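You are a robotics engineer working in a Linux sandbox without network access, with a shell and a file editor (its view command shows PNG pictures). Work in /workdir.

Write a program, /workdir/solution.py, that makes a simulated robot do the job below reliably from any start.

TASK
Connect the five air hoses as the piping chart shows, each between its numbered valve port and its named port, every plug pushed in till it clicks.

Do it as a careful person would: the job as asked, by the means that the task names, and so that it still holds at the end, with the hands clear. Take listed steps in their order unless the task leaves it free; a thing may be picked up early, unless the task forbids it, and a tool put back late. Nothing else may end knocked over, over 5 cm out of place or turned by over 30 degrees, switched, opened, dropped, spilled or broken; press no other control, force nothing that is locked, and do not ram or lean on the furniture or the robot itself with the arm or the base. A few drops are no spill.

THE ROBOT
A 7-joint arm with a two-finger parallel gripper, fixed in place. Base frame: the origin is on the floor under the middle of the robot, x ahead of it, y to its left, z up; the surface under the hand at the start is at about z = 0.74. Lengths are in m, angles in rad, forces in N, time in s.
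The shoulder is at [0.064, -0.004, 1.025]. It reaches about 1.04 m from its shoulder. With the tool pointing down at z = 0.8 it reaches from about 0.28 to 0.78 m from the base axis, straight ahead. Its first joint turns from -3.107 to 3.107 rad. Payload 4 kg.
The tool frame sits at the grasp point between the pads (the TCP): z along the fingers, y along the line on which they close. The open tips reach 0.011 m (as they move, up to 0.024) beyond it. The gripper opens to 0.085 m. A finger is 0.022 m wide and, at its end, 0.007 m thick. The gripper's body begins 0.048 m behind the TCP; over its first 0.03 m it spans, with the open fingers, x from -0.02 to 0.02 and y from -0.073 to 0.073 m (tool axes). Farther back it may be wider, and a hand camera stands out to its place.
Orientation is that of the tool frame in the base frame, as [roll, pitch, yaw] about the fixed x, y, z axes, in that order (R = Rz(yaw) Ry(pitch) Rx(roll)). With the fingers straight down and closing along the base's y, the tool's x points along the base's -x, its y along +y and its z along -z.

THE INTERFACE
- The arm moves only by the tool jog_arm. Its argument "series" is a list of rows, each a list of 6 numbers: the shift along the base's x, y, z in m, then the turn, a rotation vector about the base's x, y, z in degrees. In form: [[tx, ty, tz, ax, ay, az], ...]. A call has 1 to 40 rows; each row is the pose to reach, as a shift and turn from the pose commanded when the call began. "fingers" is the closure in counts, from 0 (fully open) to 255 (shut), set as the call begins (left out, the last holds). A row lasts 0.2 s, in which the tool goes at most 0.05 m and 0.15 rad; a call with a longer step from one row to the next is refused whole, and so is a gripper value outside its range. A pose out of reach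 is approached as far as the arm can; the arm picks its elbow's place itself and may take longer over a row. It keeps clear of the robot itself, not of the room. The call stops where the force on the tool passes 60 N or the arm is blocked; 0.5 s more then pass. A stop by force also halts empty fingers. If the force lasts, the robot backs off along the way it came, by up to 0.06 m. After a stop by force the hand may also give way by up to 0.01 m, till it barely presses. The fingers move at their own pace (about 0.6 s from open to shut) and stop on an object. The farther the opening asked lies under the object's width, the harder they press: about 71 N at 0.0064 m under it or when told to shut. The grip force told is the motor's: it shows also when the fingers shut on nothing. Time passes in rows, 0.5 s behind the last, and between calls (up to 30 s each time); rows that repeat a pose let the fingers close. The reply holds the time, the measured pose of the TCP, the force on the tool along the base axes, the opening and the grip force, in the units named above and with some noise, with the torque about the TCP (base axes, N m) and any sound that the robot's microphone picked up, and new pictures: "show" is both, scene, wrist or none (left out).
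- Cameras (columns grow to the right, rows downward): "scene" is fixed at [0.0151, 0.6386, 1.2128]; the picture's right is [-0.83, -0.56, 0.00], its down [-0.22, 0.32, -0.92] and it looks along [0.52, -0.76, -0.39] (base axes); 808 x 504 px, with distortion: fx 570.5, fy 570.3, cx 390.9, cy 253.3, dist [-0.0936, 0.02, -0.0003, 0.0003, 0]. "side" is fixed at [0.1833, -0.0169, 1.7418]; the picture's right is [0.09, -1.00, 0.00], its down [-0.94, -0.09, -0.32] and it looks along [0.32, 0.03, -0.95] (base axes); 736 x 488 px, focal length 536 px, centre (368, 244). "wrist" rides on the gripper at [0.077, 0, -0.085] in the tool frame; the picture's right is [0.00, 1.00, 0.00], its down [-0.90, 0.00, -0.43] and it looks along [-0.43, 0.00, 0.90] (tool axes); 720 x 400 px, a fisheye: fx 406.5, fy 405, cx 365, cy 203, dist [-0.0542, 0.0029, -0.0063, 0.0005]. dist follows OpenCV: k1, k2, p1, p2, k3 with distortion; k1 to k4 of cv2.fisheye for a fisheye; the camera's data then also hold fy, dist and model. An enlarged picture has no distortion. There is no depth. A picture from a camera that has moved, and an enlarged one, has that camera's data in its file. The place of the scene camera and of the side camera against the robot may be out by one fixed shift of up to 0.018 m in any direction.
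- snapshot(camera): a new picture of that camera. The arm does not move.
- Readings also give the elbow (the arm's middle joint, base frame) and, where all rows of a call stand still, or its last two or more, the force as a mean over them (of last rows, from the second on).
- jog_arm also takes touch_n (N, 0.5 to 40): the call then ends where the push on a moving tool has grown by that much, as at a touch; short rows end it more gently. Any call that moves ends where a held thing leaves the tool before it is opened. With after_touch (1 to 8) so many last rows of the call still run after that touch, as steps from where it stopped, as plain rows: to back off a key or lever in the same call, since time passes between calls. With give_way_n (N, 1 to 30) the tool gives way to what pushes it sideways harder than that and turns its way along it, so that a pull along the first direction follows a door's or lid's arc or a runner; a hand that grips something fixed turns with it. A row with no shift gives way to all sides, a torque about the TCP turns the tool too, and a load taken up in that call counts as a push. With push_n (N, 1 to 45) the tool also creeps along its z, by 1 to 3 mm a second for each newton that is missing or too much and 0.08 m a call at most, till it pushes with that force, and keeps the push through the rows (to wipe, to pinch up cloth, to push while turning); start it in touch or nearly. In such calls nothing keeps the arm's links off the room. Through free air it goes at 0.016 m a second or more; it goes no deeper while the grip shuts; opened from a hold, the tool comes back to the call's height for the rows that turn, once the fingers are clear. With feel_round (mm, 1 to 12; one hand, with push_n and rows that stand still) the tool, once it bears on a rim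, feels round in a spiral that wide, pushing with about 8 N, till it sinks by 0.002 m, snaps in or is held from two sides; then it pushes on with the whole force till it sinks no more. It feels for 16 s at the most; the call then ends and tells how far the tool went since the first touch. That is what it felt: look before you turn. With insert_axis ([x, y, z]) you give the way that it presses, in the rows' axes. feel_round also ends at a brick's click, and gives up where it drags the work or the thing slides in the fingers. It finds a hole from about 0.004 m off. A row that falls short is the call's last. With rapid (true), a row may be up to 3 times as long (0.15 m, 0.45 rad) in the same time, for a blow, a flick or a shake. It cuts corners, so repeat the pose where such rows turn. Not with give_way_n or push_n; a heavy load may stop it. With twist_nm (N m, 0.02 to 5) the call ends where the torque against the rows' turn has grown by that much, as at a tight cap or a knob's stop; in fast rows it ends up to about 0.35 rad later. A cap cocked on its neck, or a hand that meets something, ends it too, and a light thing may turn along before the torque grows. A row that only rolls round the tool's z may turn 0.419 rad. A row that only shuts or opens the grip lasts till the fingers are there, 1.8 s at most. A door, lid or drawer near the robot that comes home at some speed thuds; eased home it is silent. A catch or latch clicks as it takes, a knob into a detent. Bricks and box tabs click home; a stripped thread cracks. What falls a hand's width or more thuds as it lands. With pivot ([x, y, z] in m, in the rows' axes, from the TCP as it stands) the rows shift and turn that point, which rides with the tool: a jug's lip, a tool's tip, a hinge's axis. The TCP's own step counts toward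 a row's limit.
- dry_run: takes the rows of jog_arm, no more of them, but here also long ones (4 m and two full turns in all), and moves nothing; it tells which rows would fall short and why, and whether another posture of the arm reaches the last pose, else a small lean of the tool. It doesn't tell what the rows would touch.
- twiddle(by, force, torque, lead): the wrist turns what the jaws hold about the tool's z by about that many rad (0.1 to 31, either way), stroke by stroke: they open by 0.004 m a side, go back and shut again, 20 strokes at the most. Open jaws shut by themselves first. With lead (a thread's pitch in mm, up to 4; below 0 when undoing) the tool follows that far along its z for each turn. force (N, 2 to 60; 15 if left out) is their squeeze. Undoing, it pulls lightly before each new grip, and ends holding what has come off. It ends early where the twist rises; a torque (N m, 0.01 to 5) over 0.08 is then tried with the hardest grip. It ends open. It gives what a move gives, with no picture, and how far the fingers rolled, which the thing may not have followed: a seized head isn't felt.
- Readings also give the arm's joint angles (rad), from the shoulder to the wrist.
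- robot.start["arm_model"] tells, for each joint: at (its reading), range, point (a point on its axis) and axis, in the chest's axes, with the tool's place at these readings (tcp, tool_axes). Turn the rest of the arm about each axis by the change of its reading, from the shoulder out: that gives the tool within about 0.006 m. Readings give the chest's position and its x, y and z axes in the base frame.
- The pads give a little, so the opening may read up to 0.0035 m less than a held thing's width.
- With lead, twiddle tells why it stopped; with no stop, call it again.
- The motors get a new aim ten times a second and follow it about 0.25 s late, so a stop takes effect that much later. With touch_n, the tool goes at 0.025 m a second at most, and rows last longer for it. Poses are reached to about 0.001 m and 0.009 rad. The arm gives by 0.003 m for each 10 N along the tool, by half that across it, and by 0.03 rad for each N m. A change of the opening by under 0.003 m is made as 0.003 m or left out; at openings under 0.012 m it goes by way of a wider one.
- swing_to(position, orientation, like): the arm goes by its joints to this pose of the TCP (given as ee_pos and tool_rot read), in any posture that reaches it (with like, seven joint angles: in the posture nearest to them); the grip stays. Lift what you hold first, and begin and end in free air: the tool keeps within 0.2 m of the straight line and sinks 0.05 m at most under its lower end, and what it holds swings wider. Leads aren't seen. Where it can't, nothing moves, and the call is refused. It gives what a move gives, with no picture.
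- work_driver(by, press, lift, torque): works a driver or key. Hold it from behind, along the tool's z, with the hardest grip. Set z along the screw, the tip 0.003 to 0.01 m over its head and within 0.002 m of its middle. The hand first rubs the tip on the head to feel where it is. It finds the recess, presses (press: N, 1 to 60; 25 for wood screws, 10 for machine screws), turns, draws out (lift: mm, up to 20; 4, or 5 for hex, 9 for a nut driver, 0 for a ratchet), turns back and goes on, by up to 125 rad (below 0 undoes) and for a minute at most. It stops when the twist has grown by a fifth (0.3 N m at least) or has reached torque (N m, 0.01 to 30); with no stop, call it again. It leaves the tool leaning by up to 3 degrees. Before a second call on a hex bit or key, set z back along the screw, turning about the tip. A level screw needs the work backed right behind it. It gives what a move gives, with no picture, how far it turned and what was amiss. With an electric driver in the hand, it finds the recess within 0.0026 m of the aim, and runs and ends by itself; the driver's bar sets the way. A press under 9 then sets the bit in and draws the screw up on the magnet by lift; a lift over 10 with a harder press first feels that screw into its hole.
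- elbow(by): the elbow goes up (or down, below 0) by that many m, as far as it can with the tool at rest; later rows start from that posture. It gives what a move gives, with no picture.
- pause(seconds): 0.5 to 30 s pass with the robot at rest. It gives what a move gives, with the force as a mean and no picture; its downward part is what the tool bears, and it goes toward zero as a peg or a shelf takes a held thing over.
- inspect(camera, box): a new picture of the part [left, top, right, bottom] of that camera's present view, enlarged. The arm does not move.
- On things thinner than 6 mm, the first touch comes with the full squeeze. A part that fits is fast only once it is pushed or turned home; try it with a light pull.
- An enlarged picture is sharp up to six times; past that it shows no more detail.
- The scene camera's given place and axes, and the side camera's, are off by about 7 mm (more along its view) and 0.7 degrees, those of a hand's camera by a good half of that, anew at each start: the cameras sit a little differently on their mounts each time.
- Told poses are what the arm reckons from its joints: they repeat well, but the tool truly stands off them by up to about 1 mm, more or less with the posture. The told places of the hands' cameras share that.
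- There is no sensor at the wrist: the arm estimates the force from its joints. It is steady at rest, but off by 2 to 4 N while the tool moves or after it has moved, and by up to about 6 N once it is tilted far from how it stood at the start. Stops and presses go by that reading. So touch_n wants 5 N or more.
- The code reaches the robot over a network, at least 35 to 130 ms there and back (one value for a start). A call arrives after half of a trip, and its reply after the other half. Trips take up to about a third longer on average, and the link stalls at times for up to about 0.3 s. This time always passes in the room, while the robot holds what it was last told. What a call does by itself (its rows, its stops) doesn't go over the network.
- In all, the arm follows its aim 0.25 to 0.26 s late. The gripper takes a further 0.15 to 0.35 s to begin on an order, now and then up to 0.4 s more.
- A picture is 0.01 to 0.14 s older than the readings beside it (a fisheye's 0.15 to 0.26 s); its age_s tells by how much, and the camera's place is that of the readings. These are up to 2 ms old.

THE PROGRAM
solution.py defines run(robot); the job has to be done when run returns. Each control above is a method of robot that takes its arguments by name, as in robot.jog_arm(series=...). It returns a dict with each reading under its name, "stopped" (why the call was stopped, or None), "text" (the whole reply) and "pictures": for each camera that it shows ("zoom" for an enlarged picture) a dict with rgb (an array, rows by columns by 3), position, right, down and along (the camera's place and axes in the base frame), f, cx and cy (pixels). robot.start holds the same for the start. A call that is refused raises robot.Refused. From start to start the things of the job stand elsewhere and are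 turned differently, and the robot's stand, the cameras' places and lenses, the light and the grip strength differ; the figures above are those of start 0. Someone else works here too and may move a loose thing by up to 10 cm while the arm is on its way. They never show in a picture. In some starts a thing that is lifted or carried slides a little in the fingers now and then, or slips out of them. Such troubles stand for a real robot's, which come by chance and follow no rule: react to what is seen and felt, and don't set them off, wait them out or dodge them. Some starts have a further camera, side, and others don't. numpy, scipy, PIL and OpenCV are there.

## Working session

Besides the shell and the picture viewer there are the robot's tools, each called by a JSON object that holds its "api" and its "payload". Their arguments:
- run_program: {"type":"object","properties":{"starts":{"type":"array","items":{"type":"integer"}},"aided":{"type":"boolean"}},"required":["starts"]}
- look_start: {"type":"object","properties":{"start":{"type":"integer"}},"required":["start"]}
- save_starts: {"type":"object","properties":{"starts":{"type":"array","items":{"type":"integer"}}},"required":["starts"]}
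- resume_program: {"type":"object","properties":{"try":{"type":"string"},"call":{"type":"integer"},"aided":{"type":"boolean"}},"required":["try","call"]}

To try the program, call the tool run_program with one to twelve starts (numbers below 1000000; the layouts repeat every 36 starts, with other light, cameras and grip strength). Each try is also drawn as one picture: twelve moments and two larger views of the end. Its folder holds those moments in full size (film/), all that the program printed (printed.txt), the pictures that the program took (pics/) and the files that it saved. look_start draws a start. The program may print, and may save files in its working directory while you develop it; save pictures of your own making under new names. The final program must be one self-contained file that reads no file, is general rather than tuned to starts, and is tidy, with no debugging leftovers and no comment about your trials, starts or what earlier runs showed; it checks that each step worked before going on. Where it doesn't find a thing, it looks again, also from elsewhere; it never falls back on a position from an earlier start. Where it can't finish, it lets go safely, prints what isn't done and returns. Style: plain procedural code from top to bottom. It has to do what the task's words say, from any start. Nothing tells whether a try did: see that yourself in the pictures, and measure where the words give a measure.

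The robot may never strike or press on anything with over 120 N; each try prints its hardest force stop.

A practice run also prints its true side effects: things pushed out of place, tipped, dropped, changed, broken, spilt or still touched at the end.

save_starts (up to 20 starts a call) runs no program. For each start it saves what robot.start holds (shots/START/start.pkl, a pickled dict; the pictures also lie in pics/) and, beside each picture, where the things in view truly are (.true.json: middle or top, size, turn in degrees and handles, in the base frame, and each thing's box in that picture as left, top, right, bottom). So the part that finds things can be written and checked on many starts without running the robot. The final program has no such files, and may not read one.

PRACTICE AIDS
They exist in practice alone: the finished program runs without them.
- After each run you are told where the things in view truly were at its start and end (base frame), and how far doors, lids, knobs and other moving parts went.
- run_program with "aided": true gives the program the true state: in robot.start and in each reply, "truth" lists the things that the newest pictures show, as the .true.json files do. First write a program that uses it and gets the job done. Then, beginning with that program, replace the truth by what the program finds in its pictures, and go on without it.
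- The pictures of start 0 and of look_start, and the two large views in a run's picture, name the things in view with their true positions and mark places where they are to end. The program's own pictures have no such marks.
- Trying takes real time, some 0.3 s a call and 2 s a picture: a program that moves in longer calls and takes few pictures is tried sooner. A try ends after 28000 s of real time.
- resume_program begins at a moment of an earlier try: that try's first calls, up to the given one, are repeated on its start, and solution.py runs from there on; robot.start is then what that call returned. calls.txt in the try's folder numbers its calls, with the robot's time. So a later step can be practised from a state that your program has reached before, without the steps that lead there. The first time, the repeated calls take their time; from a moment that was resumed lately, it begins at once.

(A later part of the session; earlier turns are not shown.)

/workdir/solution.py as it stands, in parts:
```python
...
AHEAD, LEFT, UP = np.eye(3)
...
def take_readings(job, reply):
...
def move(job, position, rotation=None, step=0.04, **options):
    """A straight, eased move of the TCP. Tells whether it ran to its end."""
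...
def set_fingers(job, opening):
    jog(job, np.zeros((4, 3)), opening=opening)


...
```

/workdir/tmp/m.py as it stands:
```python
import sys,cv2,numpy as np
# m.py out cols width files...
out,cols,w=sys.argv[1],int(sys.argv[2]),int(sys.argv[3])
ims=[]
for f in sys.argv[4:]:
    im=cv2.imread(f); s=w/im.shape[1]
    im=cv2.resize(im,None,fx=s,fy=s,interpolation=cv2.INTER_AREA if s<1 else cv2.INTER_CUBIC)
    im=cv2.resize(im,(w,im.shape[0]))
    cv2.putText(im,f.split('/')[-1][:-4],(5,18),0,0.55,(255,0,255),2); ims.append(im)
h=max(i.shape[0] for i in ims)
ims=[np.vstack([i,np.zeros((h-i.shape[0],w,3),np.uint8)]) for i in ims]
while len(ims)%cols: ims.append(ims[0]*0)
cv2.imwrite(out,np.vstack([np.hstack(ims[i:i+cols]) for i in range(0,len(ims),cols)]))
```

{"api": "run_program", "payload": {"starts": [0,1,7,26,30,33]}}

```text
start 0: the program ran to its end; ended at 869 s after 397 calls; force stops 1, the hardest at 75 N; side effects: none; picture: runs/009_start0/film.png
truly, at the start (base frame, m): yellow hose middle [0.449, 0.126, 0.744]; yellow plug middle [0.581, 0.138, 0.748], turned -98.0 degrees; yellow plug middle [0.573, 0.078, 0.748], turned -98.0 degrees; blue hose middle [0.442, 0.284, 0.744]; blue plug middle [0.575, 0.28, 0.748], turned -105.0 degrees; blue plug middle [0.56, 0.222, 0.748], turned -105.0 degrees; red hose middle [0.434, -0.195, 0.744]; red plug middle [0.517, -0.102, 0.748], turned -60.0 degrees; red plug middle [0.565, -0.143, 0.748], turned -57.0 degrees; green hose middle [0.433, 0.031, 0.744]; green plug middle [0.566, 0.027, 0.748], turned -105.0 degrees; green plug middle [0.551, -0.031, 0.748], turned -105.0 degrees; white hose middle [0.432, -0.284, 0.746]; white plug middle [0.566, -0.279, 0.748], turned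 -100.0 degrees; white plug middle [0.552, -0.337, 0.748], turned -105.0 degrees
truly, at the end (base frame, m): yellow hose middle [0.486, 0.172, 0.768]; yellow plug middle [0.604, 0.28, 0.792], turned -90.0 degrees; yellow plug middle [0.604, 0.09, 0.792], turned -89.0 degrees; blue hose middle [0.485, 0.141, 0.769]; blue plug middle [0.604, 0.18, 0.792], turned -90.0 degrees; blue plug middle [0.604, 0.045, 0.792], turned -91.0 degrees; red hose middle [0.489, -0.113, 0.769]; red plug middle [0.604, 0.0, 0.792], turned -90.0 degrees; red plug middle [0.604, -0.225, 0.792], turned -90.0 degrees; green hose middle [0.48, -0.108, 0.766]; green plug middle [0.604, -0.045, 0.792], turned -90.0 degrees; green plug middle [0.604, -0.175, 0.792], turned -90.0 degrees; white hose middle [0.489, -0.202, 0.771]; white plug middle [0.604, -0.09, 0.792], turned -90.0 degrees; white plug middle [0.604, -0.315, 0.792], turned -90.0 degrees; piping chart middle [0.818, 0.0, 0.873], turned -91.0 degrees
connected: 10 failed 1

start 1: the program ran to its end; ended at 803 s after 383 calls; force stops 0; side effects: none; picture: runs/009_start1/film.png
truly, at the start (base frame, m): yellow hose middle [0.467, 0.266, 0.744]; yellow plug middle [0.595, 0.228, 0.748], turned -121.0 degrees; yellow plug middle [0.565, 0.176, 0.748], turned -121.0 degrees; blue hose middle [0.324, 0.328, 0.745]; blue plug middle [0.459, 0.349, 0.748], turned -96.0 degrees; blue plug middle [0.448, 0.287, 0.748], turned -89.0 degrees; red hose middle [0.416, 0.004, 0.747]; red plug middle [0.545, -0.033, 0.748], turned -120.0 degrees; red plug middle [0.514, -0.085, 0.748], turned -120.0 degrees; green hose middle [0.381, 0.026, 0.746]; green plug middle [0.484, 0.104, 0.748], turned -71.0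 degrees; green plug middle [0.517, 0.048, 0.749], turned -67.0 degrees; white hose middle [0.456, -0.21, 0.744]; white plug middle [0.588, -0.217, 0.748], turned -106.0 degrees; white plug middle [0.571, -0.275, 0.748], turned -106.0 degrees
truly, at the end (base frame, m): yellow hose middle [0.485, 0.237, 0.767]; yellow plug middle [0.604, 0.33, 0.792], turned -90.0 degrees; yellow plug middle [0.604, 0.14, 0.792], turned -90.0 degrees; blue hose middle [0.48, 0.161, 0.768]; blue plug middle [0.604, 0.23, 0.792], turned -89.0 degrees; blue plug middle [0.604, 0.095, 0.792], turned -90.0 degrees; red hose middle [0.493, -0.068, 0.77]; red plug middle [0.604, 0.05, 0.792], turned -89.0 degrees; red plug middle [0.604, -0.175, 0.792], turned -90.0 degrees; green hose middle [0.484, -0.075, 0.765]; green plug middle [0.604, 0.005, 0.792], turned -90.0 degrees; green plug middle [0.604, -0.125, 0.792], turned -90.0 degrees; white hose middle [0.489, -0.154, 0.768]; white plug middle [0.604, -0.04, 0.792], turned -90.0 degrees; white plug middle [0.604, -0.265, 0.792], turned -90.0 degrees; piping chart middle [0.861, 0.033, 0.873], turned -85.0 degrees
connected: 10 failed 1

start 7: the program ran to its end; ended at 857 s after 432 calls; force stops 0; side effects: none; picture: runs/009_start7/film.png
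truly, at the start (base frame, m): yellow hose middle [0.411, -0.002, 0.746]; yellow plug middle [0.499, 0.095, 0.748], turned -53.0 degrees; yellow plug middle [0.536, 0.049, 0.748], turned -57.0 degrees; blue hose middle [0.293, 0.109, 0.743]; blue plug middle [0.426, 0.107, 0.748], turned -104.0 degrees; blue plug middle [0.412, 0.053, 0.749], turned -102.0 degrees; red hose middle [0.449, -0.313, 0.751]; red plug middle [0.535, -0.213, 0.748], turned -54.0 degrees; red plug middle [0.57, -0.261, 0.748], turned -54.0 degrees; green hose middle [0.409, -0.078, 0.744]; green plug middle [0.539, -0.048, 0.748], turned -88.0 degrees; green plug middle [0.538, -0.108, 0.748], turned -91.0 degrees; white hose middle [0.36, -0.299, 0.744]; white plug middle [0.49, -0.325, 0.748], turned -114.0 degrees; white plug middle [0.465, -0.38, 0.748], turned -114.0 degrees
truly, at the end (base frame, m): yellow hose middle [0.485, 0.084, 0.767]; yellow plug middle [0.604, 0.18, 0.792], turned -90.0 degrees; yellow plug middle [0.604, -0.01, 0.792], turned -90.0 degrees; blue hose middle [0.48, 0.015, 0.768]; blue plug middle [0.604, 0.08, 0.792], turned -90.0 degrees; blue plug middle [0.604, -0.055, 0.792], turned -90.0 degrees; red hose middle [0.494, -0.238, 0.774]; red plug middle [0.604, -0.1, 0.792], turned -90.0 degrees; red plug middle [0.604, -0.325, 0.792], turned -90.0 degrees; green hose middle [0.48, -0.206, 0.766]; green plug middle [0.604, -0.145, 0.792], turned -90.0 degrees; green plug middle [0.604, -0.275, 0.792], turned -90.0 degrees; white hose middle [0.492, -0.282, 0.772]; white plug middle [0.604, -0.19, 0.792], turned -90.0 degrees; white plug middle [0.604, -0.415, 0.792], turned -91.0 degrees; piping chart middle [0.847, -0.037, 0.873], turned -96.0 degrees
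connected: 10 failed 0

start 26: the program ran to its end; ended at 858 s after 405 calls; force stops 0; side effects: none; picture: runs/009_start26/film.png
truly, at the start (base frame, m): yellow hose middle [0.231, 0.429, 0.744]; yellow plug middle [0.215, 0.562, 0.748], turned -8.0 degrees; yellow plug middle [0.274, 0.553, 0.748], turned -9.0 degrees; blue hose middle [0.036, 0.669, 0.744]; blue plug middle [0.157, 0.725, 0.748], turned -78.0 degrees; blue plug middle [0.169, 0.666, 0.748], turned -78.0 degrees; red hose middle [0.326, 0.299, 0.744]; red plug middle [0.376, 0.422, 0.748], turned -35.0 degrees; red plug middle [0.425, 0.388, 0.748], turned -35.0 degrees; green hose middle [0.296, 0.364, 0.748]; green plug middle [0.315, 0.493, 0.748], turned -25.0 degrees; green plug middle [0.38, 0.471, 0.748], turned -24.0 degrees; white hose middle [0.46, 0.19, 0.744]; white plug middle [0.537, 0.298, 0.748], turned -48.0 degrees; white plug middle [0.577, 0.254, 0.748], turned -48.0 degrees
truly, at the end (base frame, m): yellow hose middle [0.177, 0.579, 0.767]; yellow plug middle [0.194, 0.732, 0.792], turned -45.0 degrees; yellow plug middle [0.328, 0.597, 0.792], turned -45.0 degrees; blue hose middle [0.223, 0.526, 0.768]; blue plug middle [0.264, 0.66, 0.792], turned -45.0 degrees; blue plug middle [0.36, 0.565, 0.792], turned -45.0 degrees; red hose middle [0.39, 0.372, 0.766]; red plug middle [0.392, 0.533, 0.792], turned -45.0 degrees; red plug middle [0.551, 0.374, 0.792], turned -45.0 degrees; green hose middle [0.384, 0.366, 0.767]; green plug middle [0.424, 0.502, 0.792], turned -45.0 degrees; green plug middle [0.516, 0.41, 0.792], turned -45.0 degrees; white hose middle [0.452, 0.309, 0.771]; white plug middle [0.455, 0.469, 0.792], turned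 -45.0 degrees; white plug middle [0.615, 0.311, 0.792], turned -45.0 degrees; piping chart middle [0.537, 0.719, 0.873], turned -39.0 degrees
connected: 10 failed 2

start 30: the program ran to its end; ended at 1265 s after 543 calls; force stops 0; side effects: red hose is still touched; picture: runs/009_start30/film.png
truly, at the start (base frame, m): yellow hose middle [0.35, 0.058, 0.744]; yellow plug middle [0.462, 0.131, 0.748], turned -70.0 degrees; yellow plug middle [0.482, 0.075, 0.748], turned -70.0 degrees; blue hose middle [0.351, 0.249, 0.744]; blue plug middle [0.484, 0.249, 0.748], turned -103.0 degrees; blue plug middle [0.47, 0.19, 0.748], turned -103.0 degrees; red hose middle [0.269, -0.056, 0.744]; red plug middle [0.387, 0.0, 0.748], turned -82.0 degrees; red plug middle [0.404, -0.059, 0.748], turned -83.0 degrees; green hose middle [0.352, -0.086, 0.745]; green plug middle [0.468, -0.026, 0.748], turned -77.0 degrees; green plug middle [0.486, -0.084, 0.748], turned -83.0 degrees; white hose middle [0.363, -0.299, 0.744]; white plug middle [0.495, -0.287, 0.748], turned -98.0 degrees; white plug middle [0.487, -0.347, 0.748], turned -98.0 degrees
truly, at the end (base frame, m): yellow hose middle [0.436, 0.174, 0.769]; yellow plug middle [0.554, 0.28, 0.792], turned -90.0 degrees; yellow plug middle [0.554, 0.09, 0.792], turned -90.0 degrees; blue hose middle [0.433, 0.136, 0.768]; blue plug middle [0.554, 0.18, 0.792], turned -90.0 degrees; blue plug middle [0.554, 0.045, 0.792], turned -90.0 degrees; red hose middle [0.227, 0.022, 0.744]; red plug middle [0.352, 0.073, 0.748], turned -82.0 degrees; red plug middle [0.356, 0.023, 0.748], turned -73.0 degrees; green hose middle [0.431, -0.115, 0.766]; green plug middle [0.554, -0.045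, 0.792], turned -90.0 degrees; green plug middle [0.554, -0.175, 0.792], turned -90.0 degrees; white hose middle [0.439, -0.202, 0.769]; white plug middle [0.554, -0.09, 0.792], turned -90.0 degrees; white plug middle [0.554, -0.315, 0.792], turned -90.0 degrees
connected: 8 failed 14

start 33: the program ran to its end; ended at 1395 s after 582 calls; force stops 0; side effects: none; picture: runs/009_start33/film.png
truly, at the start (base frame, m): yellow hose middle [0.329, 0.369, 0.746]; yellow plug middle [0.403, 0.475, 0.748], turned -47.0 degrees; yellow plug middle [0.449, 0.435, 0.748], turned -50.0 degrees; blue hose middle [0.261, 0.427, 0.746]; blue plug middle [0.267, 0.57, 0.748], turned -16.0 degrees; blue plug middle [0.319, 0.534, 0.748], turned -10.0 degrees; red hose middle [0.541, 0.138, 0.749]; red plug middle [0.589, 0.262, 0.748], turned -37.0 degrees; red plug middle [0.637, 0.225, 0.748], turned -37.0 degrees; green hose middle [0.366, 0.261, 0.744]; green plug middle [0.462, 0.353, 0.748], turned -59.0 degrees; green plug middle [0.493, 0.302, 0.748], turned -59.0 degrees; white hose middle [0.475, 0.074, 0.744]; white plug middle [0.585, 0.148, 0.748], turned -69.0 degrees; white plug middle [0.606, 0.091, 0.748], turned -69.0 degrees
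truly, at the end (base frame, m): yellow hose middle [0.394, 0.356, 0.759]; yellow plug middle [0.456, 0.465, 0.749], turned -17.0 degrees; yellow plug middle [0.47, 0.455, 0.792], turned -44.0 degrees; blue hose middle [0.364, 0.387, 0.768]; blue plug middle [0.406, 0.519, 0.792], turned -45.0 degrees; blue plug middle [0.501, 0.424, 0.792], turned -46.0 degrees; red hose middle [0.534, 0.226, 0.774]; red plug middle [0.533, 0.392, 0.792], turned -45.0 degrees; red plug middle [0.693, 0.233, 0.792], turned -45.0 degrees; green hose middle [0.522, 0.228, 0.765]; green plug middle [0.565, 0.36, 0.792], turned -45.0 degrees; green plug middle [0.657, 0.268, 0.792], turned -45.0 degrees; white hose middle [0.595, 0.167, 0.772]; white plug middle [0.597, 0.328, 0.792], turned -45.0 degrees; white plug middle [0.756, 0.169, 0.792], turned -45.0 degrees; piping chart middle [0.614, 0.632, 0.873], turned -41.0 degrees
connected: 9 failed 13
```

```bash
cd /workdir; for s in 0 1 7 26 30 33; do echo "-- $s"; grep "^push\|^ROLL" runs/009_start$s/log.txt | awk '{if($1=="push") printf "%s%s/%s ", ($2=="True"?"":"F"),$4,$6; else printf "[%s] ",$2}'; echo; grep "^  !" runs/009_start$s/log.txt | cut -c1-130 | head -6; done; grep -B6 -A8 "force on the tool passed\|stopped in row.*60" runs/009_start0/log.txt | cut -c1-300 | head -40
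```

```text
-- 0
22/34 15/47 27/27 26/29 25/38 25/48 17/37 22/32 15/26 16/38 
  ! stopped in row 5: the force on the tool passed its limit at  None [-149.1  236.8  955.7] [ 6.3  0.6 -1. ]
-- 1
20/33 21/48 20/45 15/41 15/26 15/37 14/47 15/45 15/47 18/33 
-- 7
F27/26 [-0.4] 30/32 F27/26 [-0.4] 30/35 18/30 21/28 27/42 16/28 25/33 17/33 22/43 24/29 
-- 26
14/40 22/27 24/70 24/28 21/33 16/30 10/41 12/30 21/26 13/38 
  ! stopped in row 7: the held thing left the tool; the commande None [-133.2  139.8  849.1] [-1.   0.4 -3. ]
  ! stopped in row 24: the force on the tool changed by as much  None [-206.9  165.5  781.1] [ 5.2 -0.2  1.1]
-- 30
16/43 22/58 20/47 15/39 25/29 19/36 27/26 20/34 
-- 33
14/31 F25/26 [-0.4] 23/28 22/26 18/26 14/26 13/28 24/35 28/27 17/28 
  ! stopped in row 9: the force on the tool changed by as much a None [-168.6   53.2  789.9] [2.8 0.2 1.4]
  ! stopped in row 7: the force on the tool changed by as much a None [-289.1 -386.7  769.8] [-0.6  1.8  3. ]
  ! stopped in row 9: the force on the tool changed by as much a None [-141.8   77.1  794.1] [ 1.4 -1.6  0.6]
  ! stopped in row 9: the force on the tool changed by as much a None [-169.    51.8  787.8] [3.5 0.7 0.8]
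== step 9 t 739.8 calls 325 b(-35,280,9 25° 1.6)
choice blue [-36.  280.  749.5] ('PUSH', np.float64(1.9907159169699449))
  gripcost 4.78
DRAW ('5.36', array([-99. , 245.4, 766.9]))
grasp True cost 5.36 lean 0.10 open 0.018 side [ -0. -24.   0.] w 0.0044 dz [ 0.  -0.4 -0.5]
  shift [-99.6   8.7   0. ]
  ! stopped in row 5: the force on the tool passed its limit at  None [-149.1  236.8  955.7] [ 6.3  0.6 -1. ]

== step 10 t 791.7 calls 343 

== step 11 t 810.6 calls 348 b(-77,378,8 70° 1.6)
choice blue [-78. 378. 748.] ('PUSH', np.float64(0.15823040409371764))
  gripcost 0.18
  fit 0.66 [-4.8 -0.7  1.2] [-0.4 -1.5  3.4]
close (array([-0.8, -4.2,  0. ]), array([3.4, 1.5]))
```

```bash
cd /workdir && ls runs/009_start0/pics | grep png | tail -18 | tr '\n' ' '; grep -v "^  fit\|^  bore\|^lined" runs/009_start30/log.txt | cut -c1-200 | sed -n '/== step 6/,$p' | head -70
```

```text
369_zoom.png 388_wrist.png 389_wrist.png 390_wrist.png 391_wrist.png 392_wrist.png 407_wrist.png 408_wrist.png 409_wrist.png 410_wrist.png 411_wrist.png 413_wrist.png 414_wrist.png 415_wrist.png 416_wrist.png 417_wrist.png 420_zoom.png 431_zoom.png == step 6 t 517.0 calls 221 r(-179,2,8 10° 1.6) r(-161,-59,8 20° 1.6) g(-97,-23,8 10° 1.6) w(-79,-341,12 -45° 1.6)
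choice white [ -80.  -342.   752.5] ('SEAT', np.float64(3.3944009831483783))
  gripcost 0.00
close (array([ 1.1,  1.4, -3. ]), array([-2.3,  0.7]))
  gripcost 0.00
grasp True cost 0.00 lean 0.31 open 0.024 side [0. 0. 0.] w 0.0161 dz [-0.3 -0.3  0.2]
push True max 27 cap 26 -2.8:0,0,0 -1.1:0,0,0 1.3:1,0,0 2.8:0,0,0 4.1:-2,0,0 4.5:-5,0,1 5.1:-6,0,0 5.6:-8,0,0 8.8:-6,2,2 9.6:-10,2,3 10.3:-13,2,2 10.7:-18,2,3 11.6:-23,4,4 11.7:-25,3,2 15.6:-27,2,2 15

== step 7 t 600.4 calls 258 r(-179,2,8 10° 1.6) r(-161,-59,8 20° 1.5) g(-97,-23,9 10° 1.6)
choice green [-98.  -24.  749.5] ('4', np.float64(3.669546082209389))
  gripcost 0.00
close (array([-0.5,  0.9, -0.9]), array([-0.3,  1. ]))
  gripcost 0.00
grasp True cost 0.00 lean 0.32 open 0.024 side [0. 0. 0.] w 0.0161 dz [ 0.5 -0.   0.1]
push True max 20 cap 34 -2.5:0,0,0 -1.0:1,-1,0 1.2:1,-3,0 3.0:1,-2,-1 4.6:0,0,-2 5.6:-1,0,-2 6.7:-3,0,0 10.1:-4,0,0 10.6:-9,1,1 11.2:-13,1,0 11.8:-18,0,2 12.8:-20,0,-1 16.9:-16,0,0 16.9:0,0,0 lat [-0.

== step 8 t 677.0 calls 293 r(-179,2,8 10° 1.6) r(-161,-57,8 14° 1.6)
choice red [-180.    2.  748.] ('3', np.float64(3.4968138201801087))
  gripcost 0.00
close (array([0.7, 0.3, 0. ]), array([-2.3,  1.4]))
  gripcost 0.00
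grasp True cost 0.00 lean 0.32 open 0.024 side [0. 0. 0.] w 0.0 dz [-10.8  -2.9  62.3]

== step 9 t 717.5 calls 308 r(-179,2,8 10° 1.7) r(-161,-57,8 14° 1.5)
choice red [-162.  -58.  748.] ('OPEN', np.float64(4.0085516662099225))
  gripcost 3.63
close (array([ 0.1, -0.7,  0. ]), array([2.9, 1.5]))
  gripcost 4.17
DRAW ('0.78', array([-238.8,  -80.6,  765.7]))
grasp True cost 0.78 lean 0.10 open 0.018 side [0. 0. 0.] w 0.0047 dz [ 0.5 -0.7  0.1]
  shift [-58.7  12.6   0. ]

== step 10 t 770.1 calls 327 r(-179,2,8 10° 1.6) r(-187,-61,8 5° 1.6)
choice red [-188.  -62.  748.] ('OPEN', np.float64(4.0033441245372))
  gripcost 2.36
close (array([ 0.4, -0.7,  0. ]), array([4.6, 1.5]))
  gripcost 3.04
DRAW ('0.51', array([-226.9,  -69.8,  768.4]))
grasp True cost 0.51 lean 0.10 open 0.018 side [0. 0. 0.] w 0.0047 dz [-0.2  0.1  0.2]
  shift [-38.3  46.2   0. ]

== step 11 t 822.1 calls 346 r(-197,0,9 -5° 1.5) r(-205,-25,9 5° 1.5)
choice red [-206.   -26.   749.5] ('OPEN', np.float64(4.054840328058533))
  gripcost 2.43
close (array([ 0.4,  2.5, -0.6]), array([0., 1.]))
  gripcost 2.47
grasp True cost 2.47 lean 0.47 open 0.028 side [0. 0. 0.] w 0.0 dz [ 4.9 -4.2 86. ]

== step 12 t 859.6 calls 361 r(-197,-1,9 -5° 1.5) r(-205,-25,8 5° 1.5)
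choice red [-206.  -26.  748.] ('OPEN', np.float64(5.0548926565253725))
  gripcost 2.16
close (array([0.9, 2.5, 0.3]), array([0.1, 1.5]))
  gripcost 2.63
DRAW ('0.38', array([-244.8,  -28. ,  768.2]))
grasp True cost 0.38 lean 0.10 open 0.018 side [0. 0. 0.] w 0.0047 dz [-0.3  0.2  0.3]
  shift [-7.1 79.7  0. ]

== step 13 t 913.1 calls 380 r(-209,54,9 14° 1.5)
choice red [-210.    54.   749.5] ('3', np.float64(3.910703752606334))
  gripcost 3.25
close (array([ 0.3,  2.9, -1.1]), array([1.7, 1.1]))
  gripcost 3.36
DRAW ('0.46', array([-247.6,   44.4,  768.3]))
grasp True cost 0.46 lean 0.10 open 0.018 side [0. 0. 0.] w 0.0047 dz [1.2 0.3 0.4]
  shift [-13.8 -58.4   0. ]

== step 14 t 964.5 calls 399 r(-215,74,8 10° 1.6) r(-211,24,8 20° 1.6)
choice red [-212.   24.  748.] ('OPEN', np.float64(0.4138800288607254))
  gripcost 0.00
close (array([0.9, 0.2, 0. ]), array([-3.4,  1.1]))
```

```bash
cd /workdir && python tmp/m.py tmp/a.png 3 520 runs/009_start0/pics/{388,392,407,408,409,413}_wrist.png; grep -v "^  fit\|^  bore\|^lined" runs/009_start30/log.txt | cut -c1-200 | sed -n '/== step 14/,$p' | grep -v "gripcost\|^$\|^choice" | head -60
```

```text
== step 14 t 964.5 calls 399 r(-215,74,8 10° 1.6) r(-211,24,8 20° 1.6)
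close (array([0.9, 0.2, 0. ]), array([-3.4,  1.1]))
grasp True cost 0.00 lean 0.32 open 0.024 side [0. 0. 0.] w 0.0 dz [-5.6 -2.7 80.5]
== step 15 t 1003.0 calls 414 r(-215,74,8 10° 1.7) r(-211,24,8 20° 1.6)
close (array([1.4, 0.5, 0.4]), array([-3.5,  1.3]))
grasp True cost 0.00 lean 0.32 open 0.024 side [0. 0. 0.] w 0.0 dz [-6.2 -2.8 83.3]
== step 16 t 1042.7 calls 429 r(-215,74,8 10° 1.7) r(-211,24,8 20° 1.6)
DRAW ('0.38', array([-250.1,   12.1,  768.2]))
grasp True cost 0.38 lean 0.10 open 0.018 side [0. 0. 0.] w 0.0 dz [ 0.2 -0.2 13.9]
== step 17 t 1082.7 calls 443 r(-215,74,8 10° 1.7) r(-211,24,8 20° 1.6)
close (array([0.9, 0.7, 0. ]), array([-3.3,  1.5]))
grasp True cost 0.00 lean 0.33 open 0.024 side [0. 0. 0.] w 0.0 dz [-5.3 -2.9 83.7]
== step 18 t 1122.0 calls 458 r(-211,24,8 20° 1.6) r(-215,74,8 10° 1.6)
close (array([0.9, 0.6, 0.5]), array([-3.5,  1.1]))
grasp True cost 0.00 lean 0.32 open 0.024 side [0. 0. 0.] w 0.0 dz [-6.  -3.5 83.4]
== step 19 t 1162.1 calls 473 r(-211,24,8 20° 1.6) r(-215,74,8 10° 1.6)
DRAW ('0.38', array([-250.2,   12.1,  768.2]))
grasp True cost 0.38 lean 0.10 open 0.018 side [0. 0. 0.] w 0.0 dz [ 0.8 -0.4  9.5]
== step 20 t 1201.2 calls 487 r(-215,74,8 10° 1.7) r(-211,24,8 14° 1.6)
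close (array([0.8, 1.1, 0.1]), array([-1.7,  1.4]))
grasp True cost 0.00 lean 0.32 open 0.024 side [0. 0. 0.] w 0.0 dz [-6.4 -1.  83.7]
== step 21 t 1240.5 calls 502 r(-215,74,8 10° 1.6) r(-211,24,8 20° 1.6)
close (array([1.2, 0.8, 0. ]), array([-3.4,  1.4]))
grasp True cost 0.00 lean 0.32 open 0.024 side [0. 0. 0.] w 0.0 dz [-5.4 -3.2 81.1]
cpu 136.994575894
```

View /workdir/tmp/a.png

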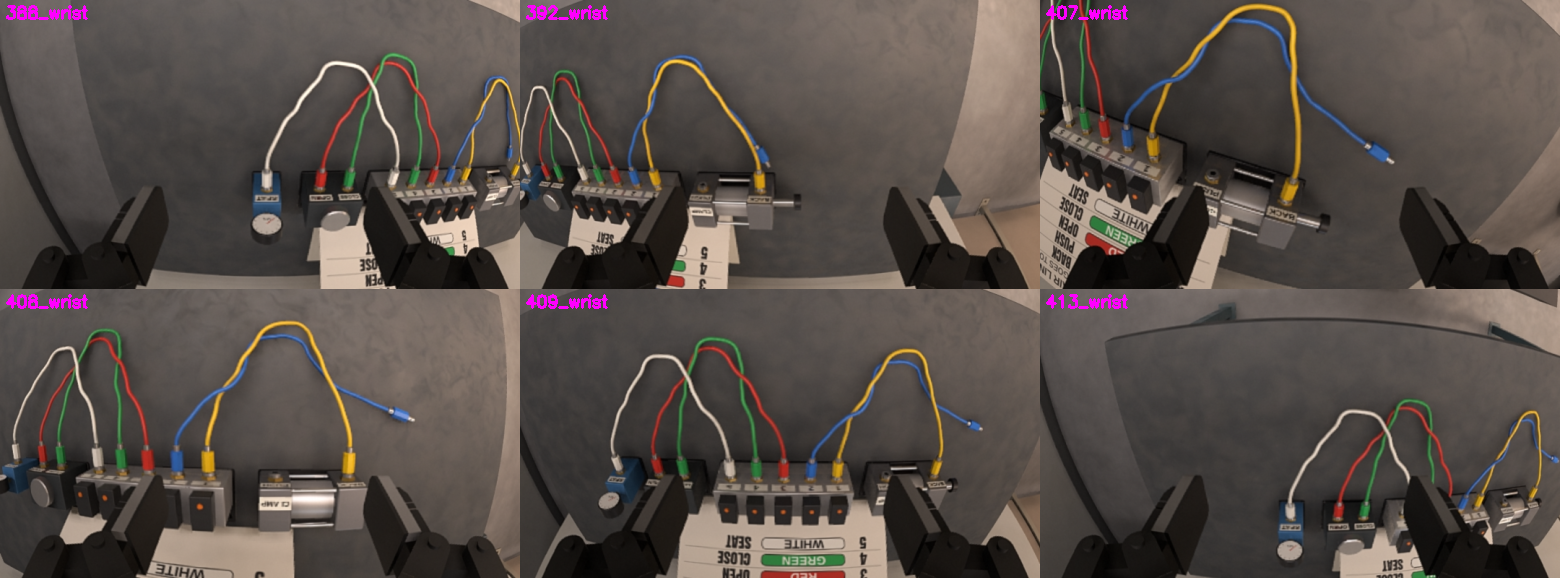

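```bash
cd /workdir && ls runs/009_start0/film runs/009_start30/film | tr '\n' ' '; sed -n 392,408p runs/009_start0/calls.txt | tr '\n' ';'
```

```text
runs/009_start0/film: 00_0s.png 01_49s.png 02_76s.png 03_113s.png 04_146s.png 05_211s.png 06_263s.png 07_372s.png 08_461s.png 09_632s.png 10_750s.png 11_869s.png  runs/009_start30/film: 00_0s.png 01_51s.png 02_89s.png 03_146s.png 04_209s.png 05_298s.png 06_415s.png 07_575s.png 08_753s.png 09_926s.png 10_1091s.png 11_1265s.png 392 860.8 s jog_arm;393 862.2 s jog_arm;394 863.9 s jog_arm;395 865.7 s jog_arm;396 867.4 s jog_arm;397 868.8 s jog_arm;
```

View /workdir/runs/009_start30/film.png

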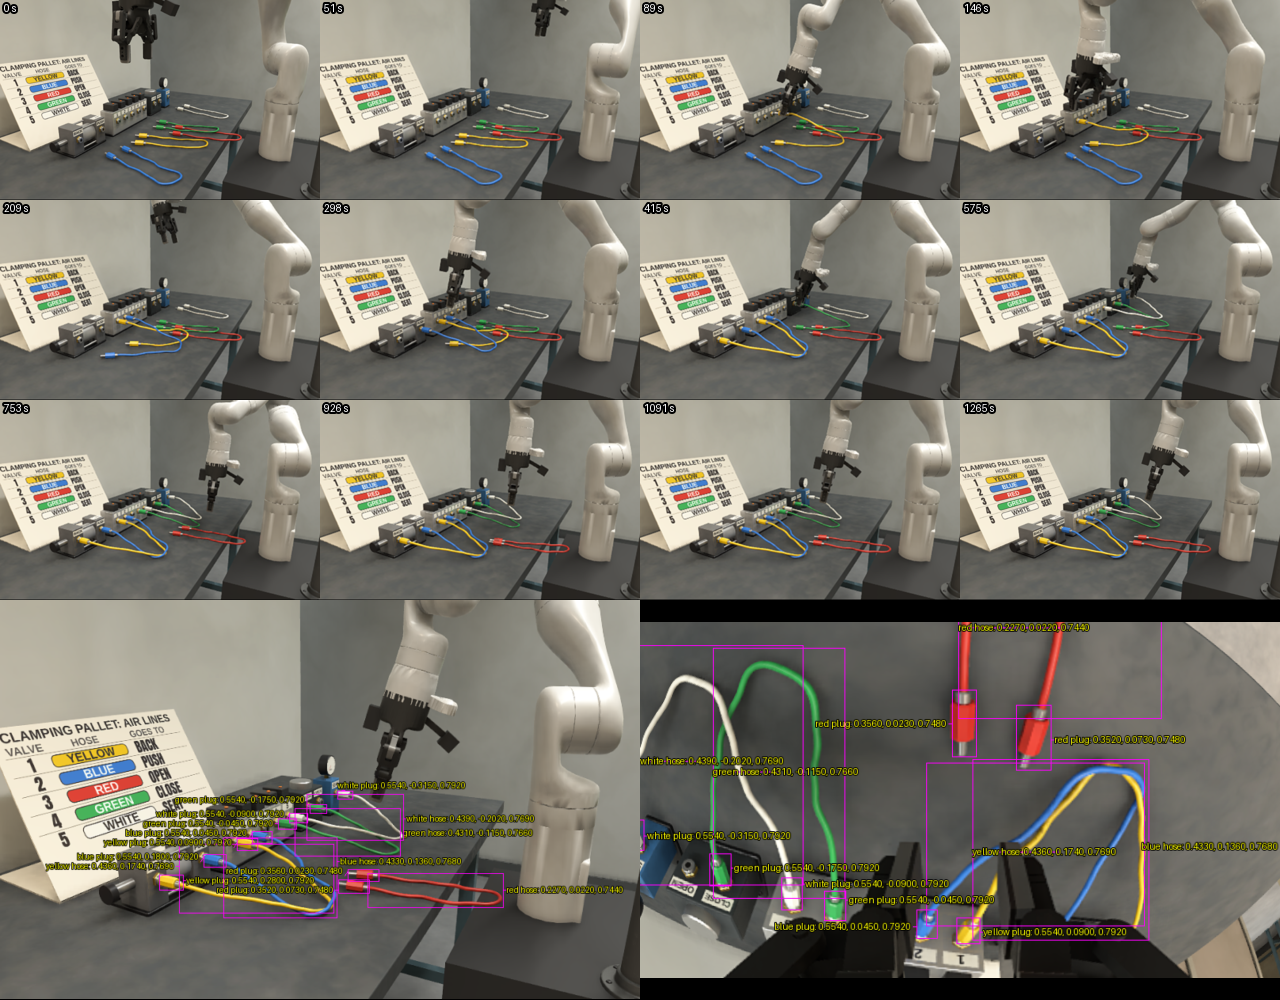

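```bash
cd /workdir && awk '$2>735 && $2<800' runs/009_start0/calls.txt | tr '\n' ';'; python tmp/v.py runs/009_start0 6 7 8 9
```

```text
343 736.9 s jog_arm;344 739.8 s jog_arm;345 747.0 s jog_arm;346 749.0 s jog_arm;347 750.5 s jog_arm;348 754.7 s jog_arm;349 757.3 s jog_arm;350 759.6 s jog_arm;351 761.4 s jog_arm;352 762.7 s jog_arm;353 769.8 s jog_arm;354 771.4 s jog_arm;355 774.5 s jog_arm;356 777.3 s jog_arm;357 778.7 s jog_arm;358 780.3 s jog_arm;359 783.0 s jog_arm;360 786.0 s jog_arm;361 788.9 s jog_arm;362 791.7 s jog_arm;363 797.2 s jog_arm;
```

View /workdir/tmp/a.png

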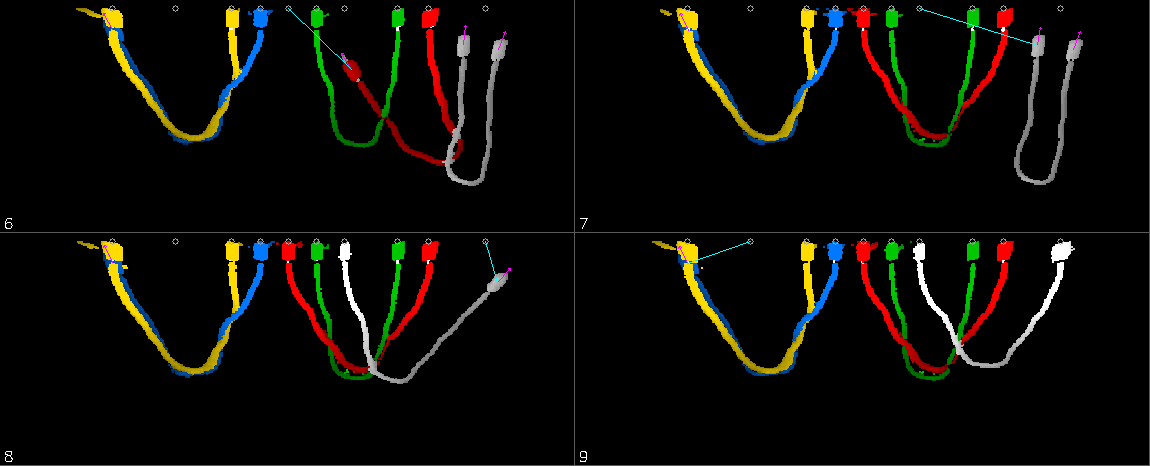

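```bash
cd /workdir && cat src/[a-h]_*.py > solution.py && cat >> solution.py <<'E'

def run(robot):
    np.set_printoptions(precision=1, suppress=True, linewidth=200)
    job = {"robot": robot, "origin": np.array([0.6144210740171996, 0.003907984506192713, 0.0]), "turn": Rotation.from_rotvec([0,0,0.0036]), "mount": np.zeros(6), "connected": []}
    take_readings(job, robot.start)
    def show():
        robot.snapshot(camera="wrist"); robot.inspect(camera="scene", box=[250,200,570,400]); print(job["position"]*1000, job["force"], job["width"])
    show()
    set_fingers(job, 0.02); show()
    move(job, job["position"] - 0.08 * job["rotation"].apply(UP), step=0.02); show()
    move(job, job["position"] + 0.04 * UP); show()
E
```

```text
(no output)
```

{"api": "resume_program", "payload": {"try": "009_start0", "call": 354}}

```text
start 0: the program ran to its end; ended at 780 s after 11 calls; force stops 0; side effects: yellow hose is still touched; picture: runs/010_start0/film.png
truly, at the start (base frame, m): yellow hose middle [0.449, 0.126, 0.744]; yellow plug middle [0.581, 0.138, 0.748], turned -98.0 degrees; yellow plug middle [0.573, 0.078, 0.748], turned -98.0 degrees; blue hose middle [0.442, 0.284, 0.744]; blue plug middle [0.575, 0.28, 0.748], turned -105.0 degrees; blue plug middle [0.56, 0.222, 0.748], turned -105.0 degrees; red hose middle [0.434, -0.195, 0.744]; red plug middle [0.517, -0.102, 0.748], turned -60.0 degrees; red plug middle [0.565, -0.143, 0.748], turned -57.0 degrees; green hose middle [0.433, 0.031, 0.744]; green plug middle [0.566, 0.027, 0.748], turned -105.0 degrees; green plug middle [0.551, -0.031, 0.748], turned -105.0 degrees; white hose middle [0.432, -0.284, 0.746]; white plug middle [0.566, -0.279, 0.748], turned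 -100.0 degrees; white plug middle [0.552, -0.337, 0.748], turned -105.0 degrees
truly, at the end (base frame, m): yellow hose middle [0.489, 0.208, 0.832]; yellow plug middle [0.604, 0.28, 0.793], turned -89.0 degrees; yellow plug middle [0.604, 0.091, 0.792], turned -92.0 degrees; blue hose middle [0.495, 0.186, 0.784]; blue plug middle [0.53, 0.371, 0.748], turned -23.0 degrees; blue plug middle [0.604, 0.046, 0.792], turned -91.0 degrees; red hose middle [0.489, -0.113, 0.769]; red plug middle [0.604, 0.0, 0.792], turned -90.0 degrees; red plug middle [0.604, -0.225, 0.792], turned -90.0 degrees; green hose middle [0.48, -0.108, 0.766]; green plug middle [0.604, -0.045, 0.792], turned -90.0 degrees; green plug middle [0.604, -0.175, 0.792], turned -90.0 degrees; white hose middle [0.489, -0.202, 0.771]; white plug middle [0.604, -0.09, 0.792], turned -90.0 degrees; white plug middle [0.604, -0.315, 0.792], turned -90.0 degrees
[-195.4  252.3  772.8] [14.6 -1.7  4.2] 0.0041
[-189.7  249.6  774.4] [ 6.9 -2.   1.4] 0.0207
[-206.6  248.4  849.4] [14.3 -3.7  1.5] 0.0213
[-200.1  245.   886.1] [23.7 -5.9 -9.4] 0.0204
```

```bash
cd /workdir && python tmp/m.py tmp/a.png 4 400 $(ls runs/010_start0/pics/*_wrist.png | tail -4) $(ls runs/010_start0/pics/*_zoom.png | tail -4)
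```

```text
(no output)
```

View /workdir/tmp/a.png

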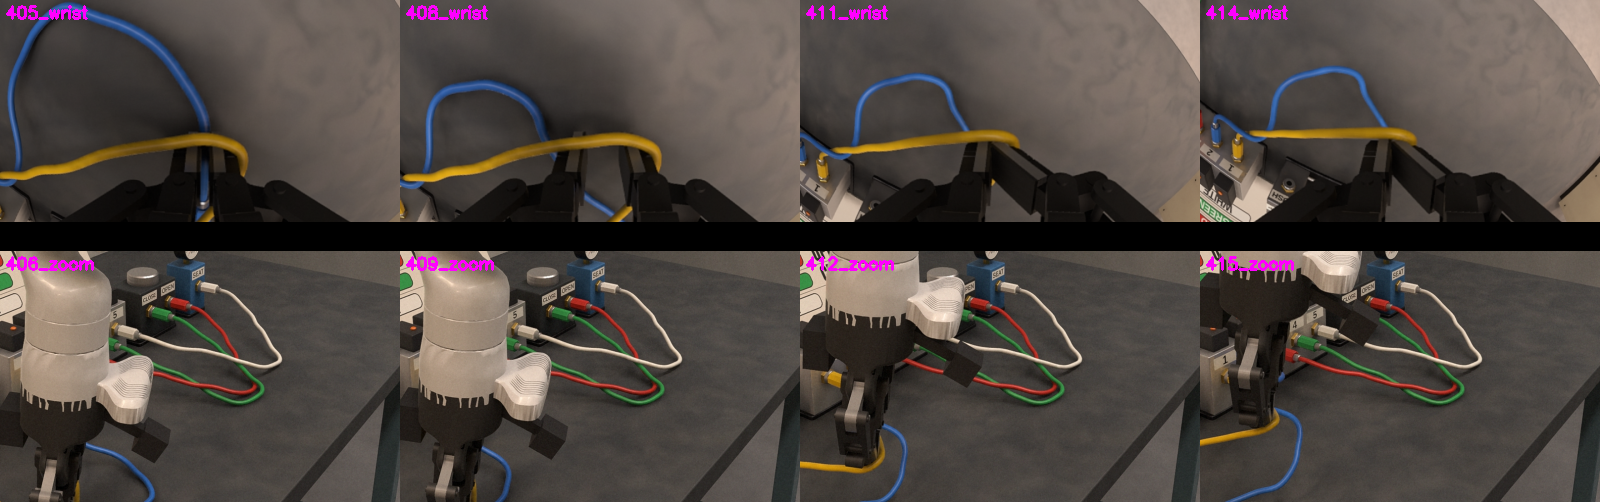

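```bash
cd /workdir && grep -v "^  fit\|^  bore\|^lined" runs/009_start33/log.txt | grep -v "gripcost\|^$\|^push\|^close (" | cut -c1-170 | sed 's/np.float64//;s/array//;s/stopped in row.*None//' | head -64; python tmp/v.py runs/009_start33 0 1 2 3 4 5 6 7 8 9 12 21
```

```text
== step 0 t 62.5 calls 16 y(-41,90,9 -10° 1.6) y(-45,150,11 -5° 1.6) b(-61,252,8 35° 1.6) b(-73,314,8 29° 1.6) r(-57,-191,9 10° 1.7) r(-65,-131,8 10° 1.6) g(-105,-33,8 -1
choice yellow [-42.   90.  749.5] ('1', (4.019976585174875))
grasp True cost 0.00 lean 0.33 open 0.024 side [0. 0. 0.] w 0.0161 dz [0.3 0.1 0. ]
== step 1 t 134.4 calls 49 y(-41,150,8 -10° 1.6) b(-57,252,8 35° 1.6) b(-73,312,8 29° 1.6) r(-57,-191,9 5° 1.7) r(-65,-133,9 5° 1.7) g(-105,-35,8 -14° 1.7) g(-89,22,8 -14
choice red [ -58.  -192.   749.5] ('OPEN', (3.8309171742776664))
grasp True cost 0.00 lean 0.32 open 0.024 side [0. 0. 0.] w 0.0161 dz [-0.2  0.3  0.7]
ROLL -0.4
== step 2 t 251.6 calls 110 y(-39,152,8 -10° 1.6) b(-71,314,8 35° 1.6) b(-57,254,8 35° 1.6) r(-63,-131,8 5° 1.6) g(-89,24,8 -14° 1.6) g(-103,-33,8 -14° 1.6) w(-149,-207,9
choice green [-104.  -34.  748.] ('CLOSE', (2.5533339172479397))
grasp True cost 0.00 lean 0.33 open 0.024 side [0. 0. 0.] w 0.0161 dz [0.7 0.3 0.2]
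== step 3 t 326.6 calls 145 y(-41,152,9 -10° 1.6) b(-71,314,8 35° 1.6) b(-57,254,8 40° 1.6) r(-65,-131,9 5° 1.6) g(-83,24,9 35° 1.6) w(-149,-207,11 -25° 1.7) w(-173,-261,
choice white [-150. -208.  751.] ('5', (2.474187926465098))
grasp True cost 0.00 lean 0.31 open 0.024 side [0. 0. 0.] w 0.0161 dz [ 0.6 -0.1 -0.2]
== step 4 t 400.2 calls 178 y(-39,152,8 -10° 1.6) b(-71,314,8 29° 1.6) b(-57,254,8 40° 1.6) r(-19,-125,9 -25° 1.6) g(-13,66,9 35° 1.6) w(-167,-273,9 -50° 1.6)
choice green [-14.   66.  749.5] ('4', (1.7825921960036037))
DRAW ('0.46', ([-53.4,  38.6, 767.7]))
grasp True cost 0.46 lean 0.10 open 0.018 side [0. 0. 0.] w 0.0048 dz [ 0.1  0.1 -0. ]
  shift [-81.9 -57.4   0. ]
== step 5 t 451.8 calls 195 y(-39,154,8 -10° 1.6) b(-73,314,8 29° 1.7) b(-57,254,8 40° 1.6) r(-13,-127,8 -14° 1.6) g(-41,48,8 29° 1.6) w(-163,-279,9 -55° 1.7)
choice green [-42.  48. 748.] ('4', (1.077369378421334))
grasp True cost 0.00 lean 0.32 open 0.024 side [0. 0. 0.] w 0.0161 dz [ 0.1 -0.7 -0.2]
== step 6 t 523.5 calls 228 y(-41,152,9 -10° 1.6) b(-73,314,8 29° 1.6) b(-55,256,8 40° 1.6) r(-13,-127,8 -14° 1.6) w(-163,-279,11 -55° 1.7)
choice blue [-56. 256. 748.] ('2', (1.0484759425973869))
grasp True cost 0.00 lean 0.32 open 0.024 side [0. 0. 0.] w 0.0161 dz [0.7 0.8 0.2]
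== step 7 t 595.5 calls 261 y(-15,124,9 29° 1.6) b(-77,310,8 50° 1.6) r(-13,-127,8 -10° 1.7) w(-163,-279,12 -55° 1.6)
choice blue [-78. 310. 748.] ('PUSH', (1.7360574363687598))
grasp True cost 0.00 lean 0.32 open 0.024 side [0. 0. 0.] w 0.0161 dz [-0.1 -0.  -0. ]
== step 8 t 673.0 calls 296 y(-17,124,8 29° 1.5) r(-15,-127,9 -10° 1.6) w(-165,-277,12 -55° 1.6)
choice red [ -16.  -128.   749.5] ('3', (1.6696201042813716))
DRAW ('3.18', ([ -84.7, -106.4,  768.6]))
grasp True cost 3.18 lean 0.10 open 0.018 side [ 17. -17.   0.] w 0.0039 dz [-0.   0.4  0.3]
  shift [-94.  -34.2   0. ]
== step 9 t 724.7 calls 314 y(-17,124,9 29° 1.5) r(-105,-149,8 -5° 1.5) w(-117,-349,11 -65° 1.7)
choice yellow [-18.  124.  749.5] ('BACK', (4.650681239920157))
DRAW ('5.90', ([-160.1,   51.9,  776.4]))
grasp True cost 5.90 lean 0.10 open 0.018 side [0. 0. 0.] w 0.0048 dz [-0.9 -0.5 -0.6]
  shift [-80.   0.   0.]
  !  [-168.6   53.2  789.9] [2.8 0.2 1.4]
== step 10 t 768.1 calls 330 y(-15,116,8 29° 1.6) r(-105,-151,11 -10° 1.5) w(-117,-349,12 -65° 1.7)
choice red [-106. -152.  751.] ('3', (5.606300903906341))
DRAW ('4.55', ([-245.9, -165.9,  765.9]))
grasp True cost 4.55 lean 0.10 open 0.018 side [0. 0. 0.] w 0.0032 dz [ 1.6 -2.2  2.4]
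  shift [-38.9 -45.7   0. ]
== step 11 t 818.5 calls 349 y(-15,116,12 29° 1.6) r(-267,-191,9 110° 1.7) w(-109,-349,11 -65° 1.5)
choice red [-268.  -192.   749.5] ('3', (2.737087232840408))
DRAW ('5.38', ([-257.4, -226.3,  768.3]))
grasp True cost 5.38 lean 0.10 open 0.018 side [0. 0. 0.] w 0.0044 dz [0.3 0.  0.6]
  shift [ 34.2 -94.    0. ]
== step 12 t 871.0 calls 366 y(-15,116,11 29° 1.6) r(-245,-275,8 115° 1.6) w(-111,-347,11 -65° 1.6)
choice red [-246. -276.  748.] ('3', (1.9184787576785212))
DRAW ('5.38', ([-232.4, -309.2,  768.4]))
grasp True cost 5.38 lean 0.10 open 0.018 side [0. 0. 0.] w 0.0048 dz [-0.2  0.  -0.3]
  shift [ 25.4 -54.4   0. ]
== step 13 t 920.8 calls 383 y(-15,116,9 29° 1.6) r(-243,-321,8 119° 1.6) w(-109,-349,8 -65° 1.7)
choice red [-244. -322.  748.] ('3', (2.0292161135988693))
DRAW ('4.48', ([-200.5, -384.3,  766.5]))
grasp True cost 4.48 lean 0.10 open 0.018 side [0. 0. 0.] w 0.0044 dz [ 0.1 -0.5 -0.3]
  shift [ 40.  -69.3   0. ]
== step 14 t 974.3 calls 400 y(-15,116,11 29° 1.6) r(-331,-345,8 140° 1.5) w(-111,-347,9 -65° 1.6)
choice red [-332. -346.  748.] ('3', (6.967465130151872))
DRAW ('0.62', ([-288.7, -387.3,  765.4]))
  !  [-289.1 -386.7  769.8] [-0.6  1.8  3. ]
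grasp True cost 0.62 lean 0.10 open 0.018 side [0. 0. 0.] w 0.0 dz [-0.3  0.9  4.9]
== step 15 t 1017.2 calls 415 y(-15,116,11 29° 1.6) r(-331,-335,8 145° 1.6) w(-111,-347,8 -70° 1.1)
```

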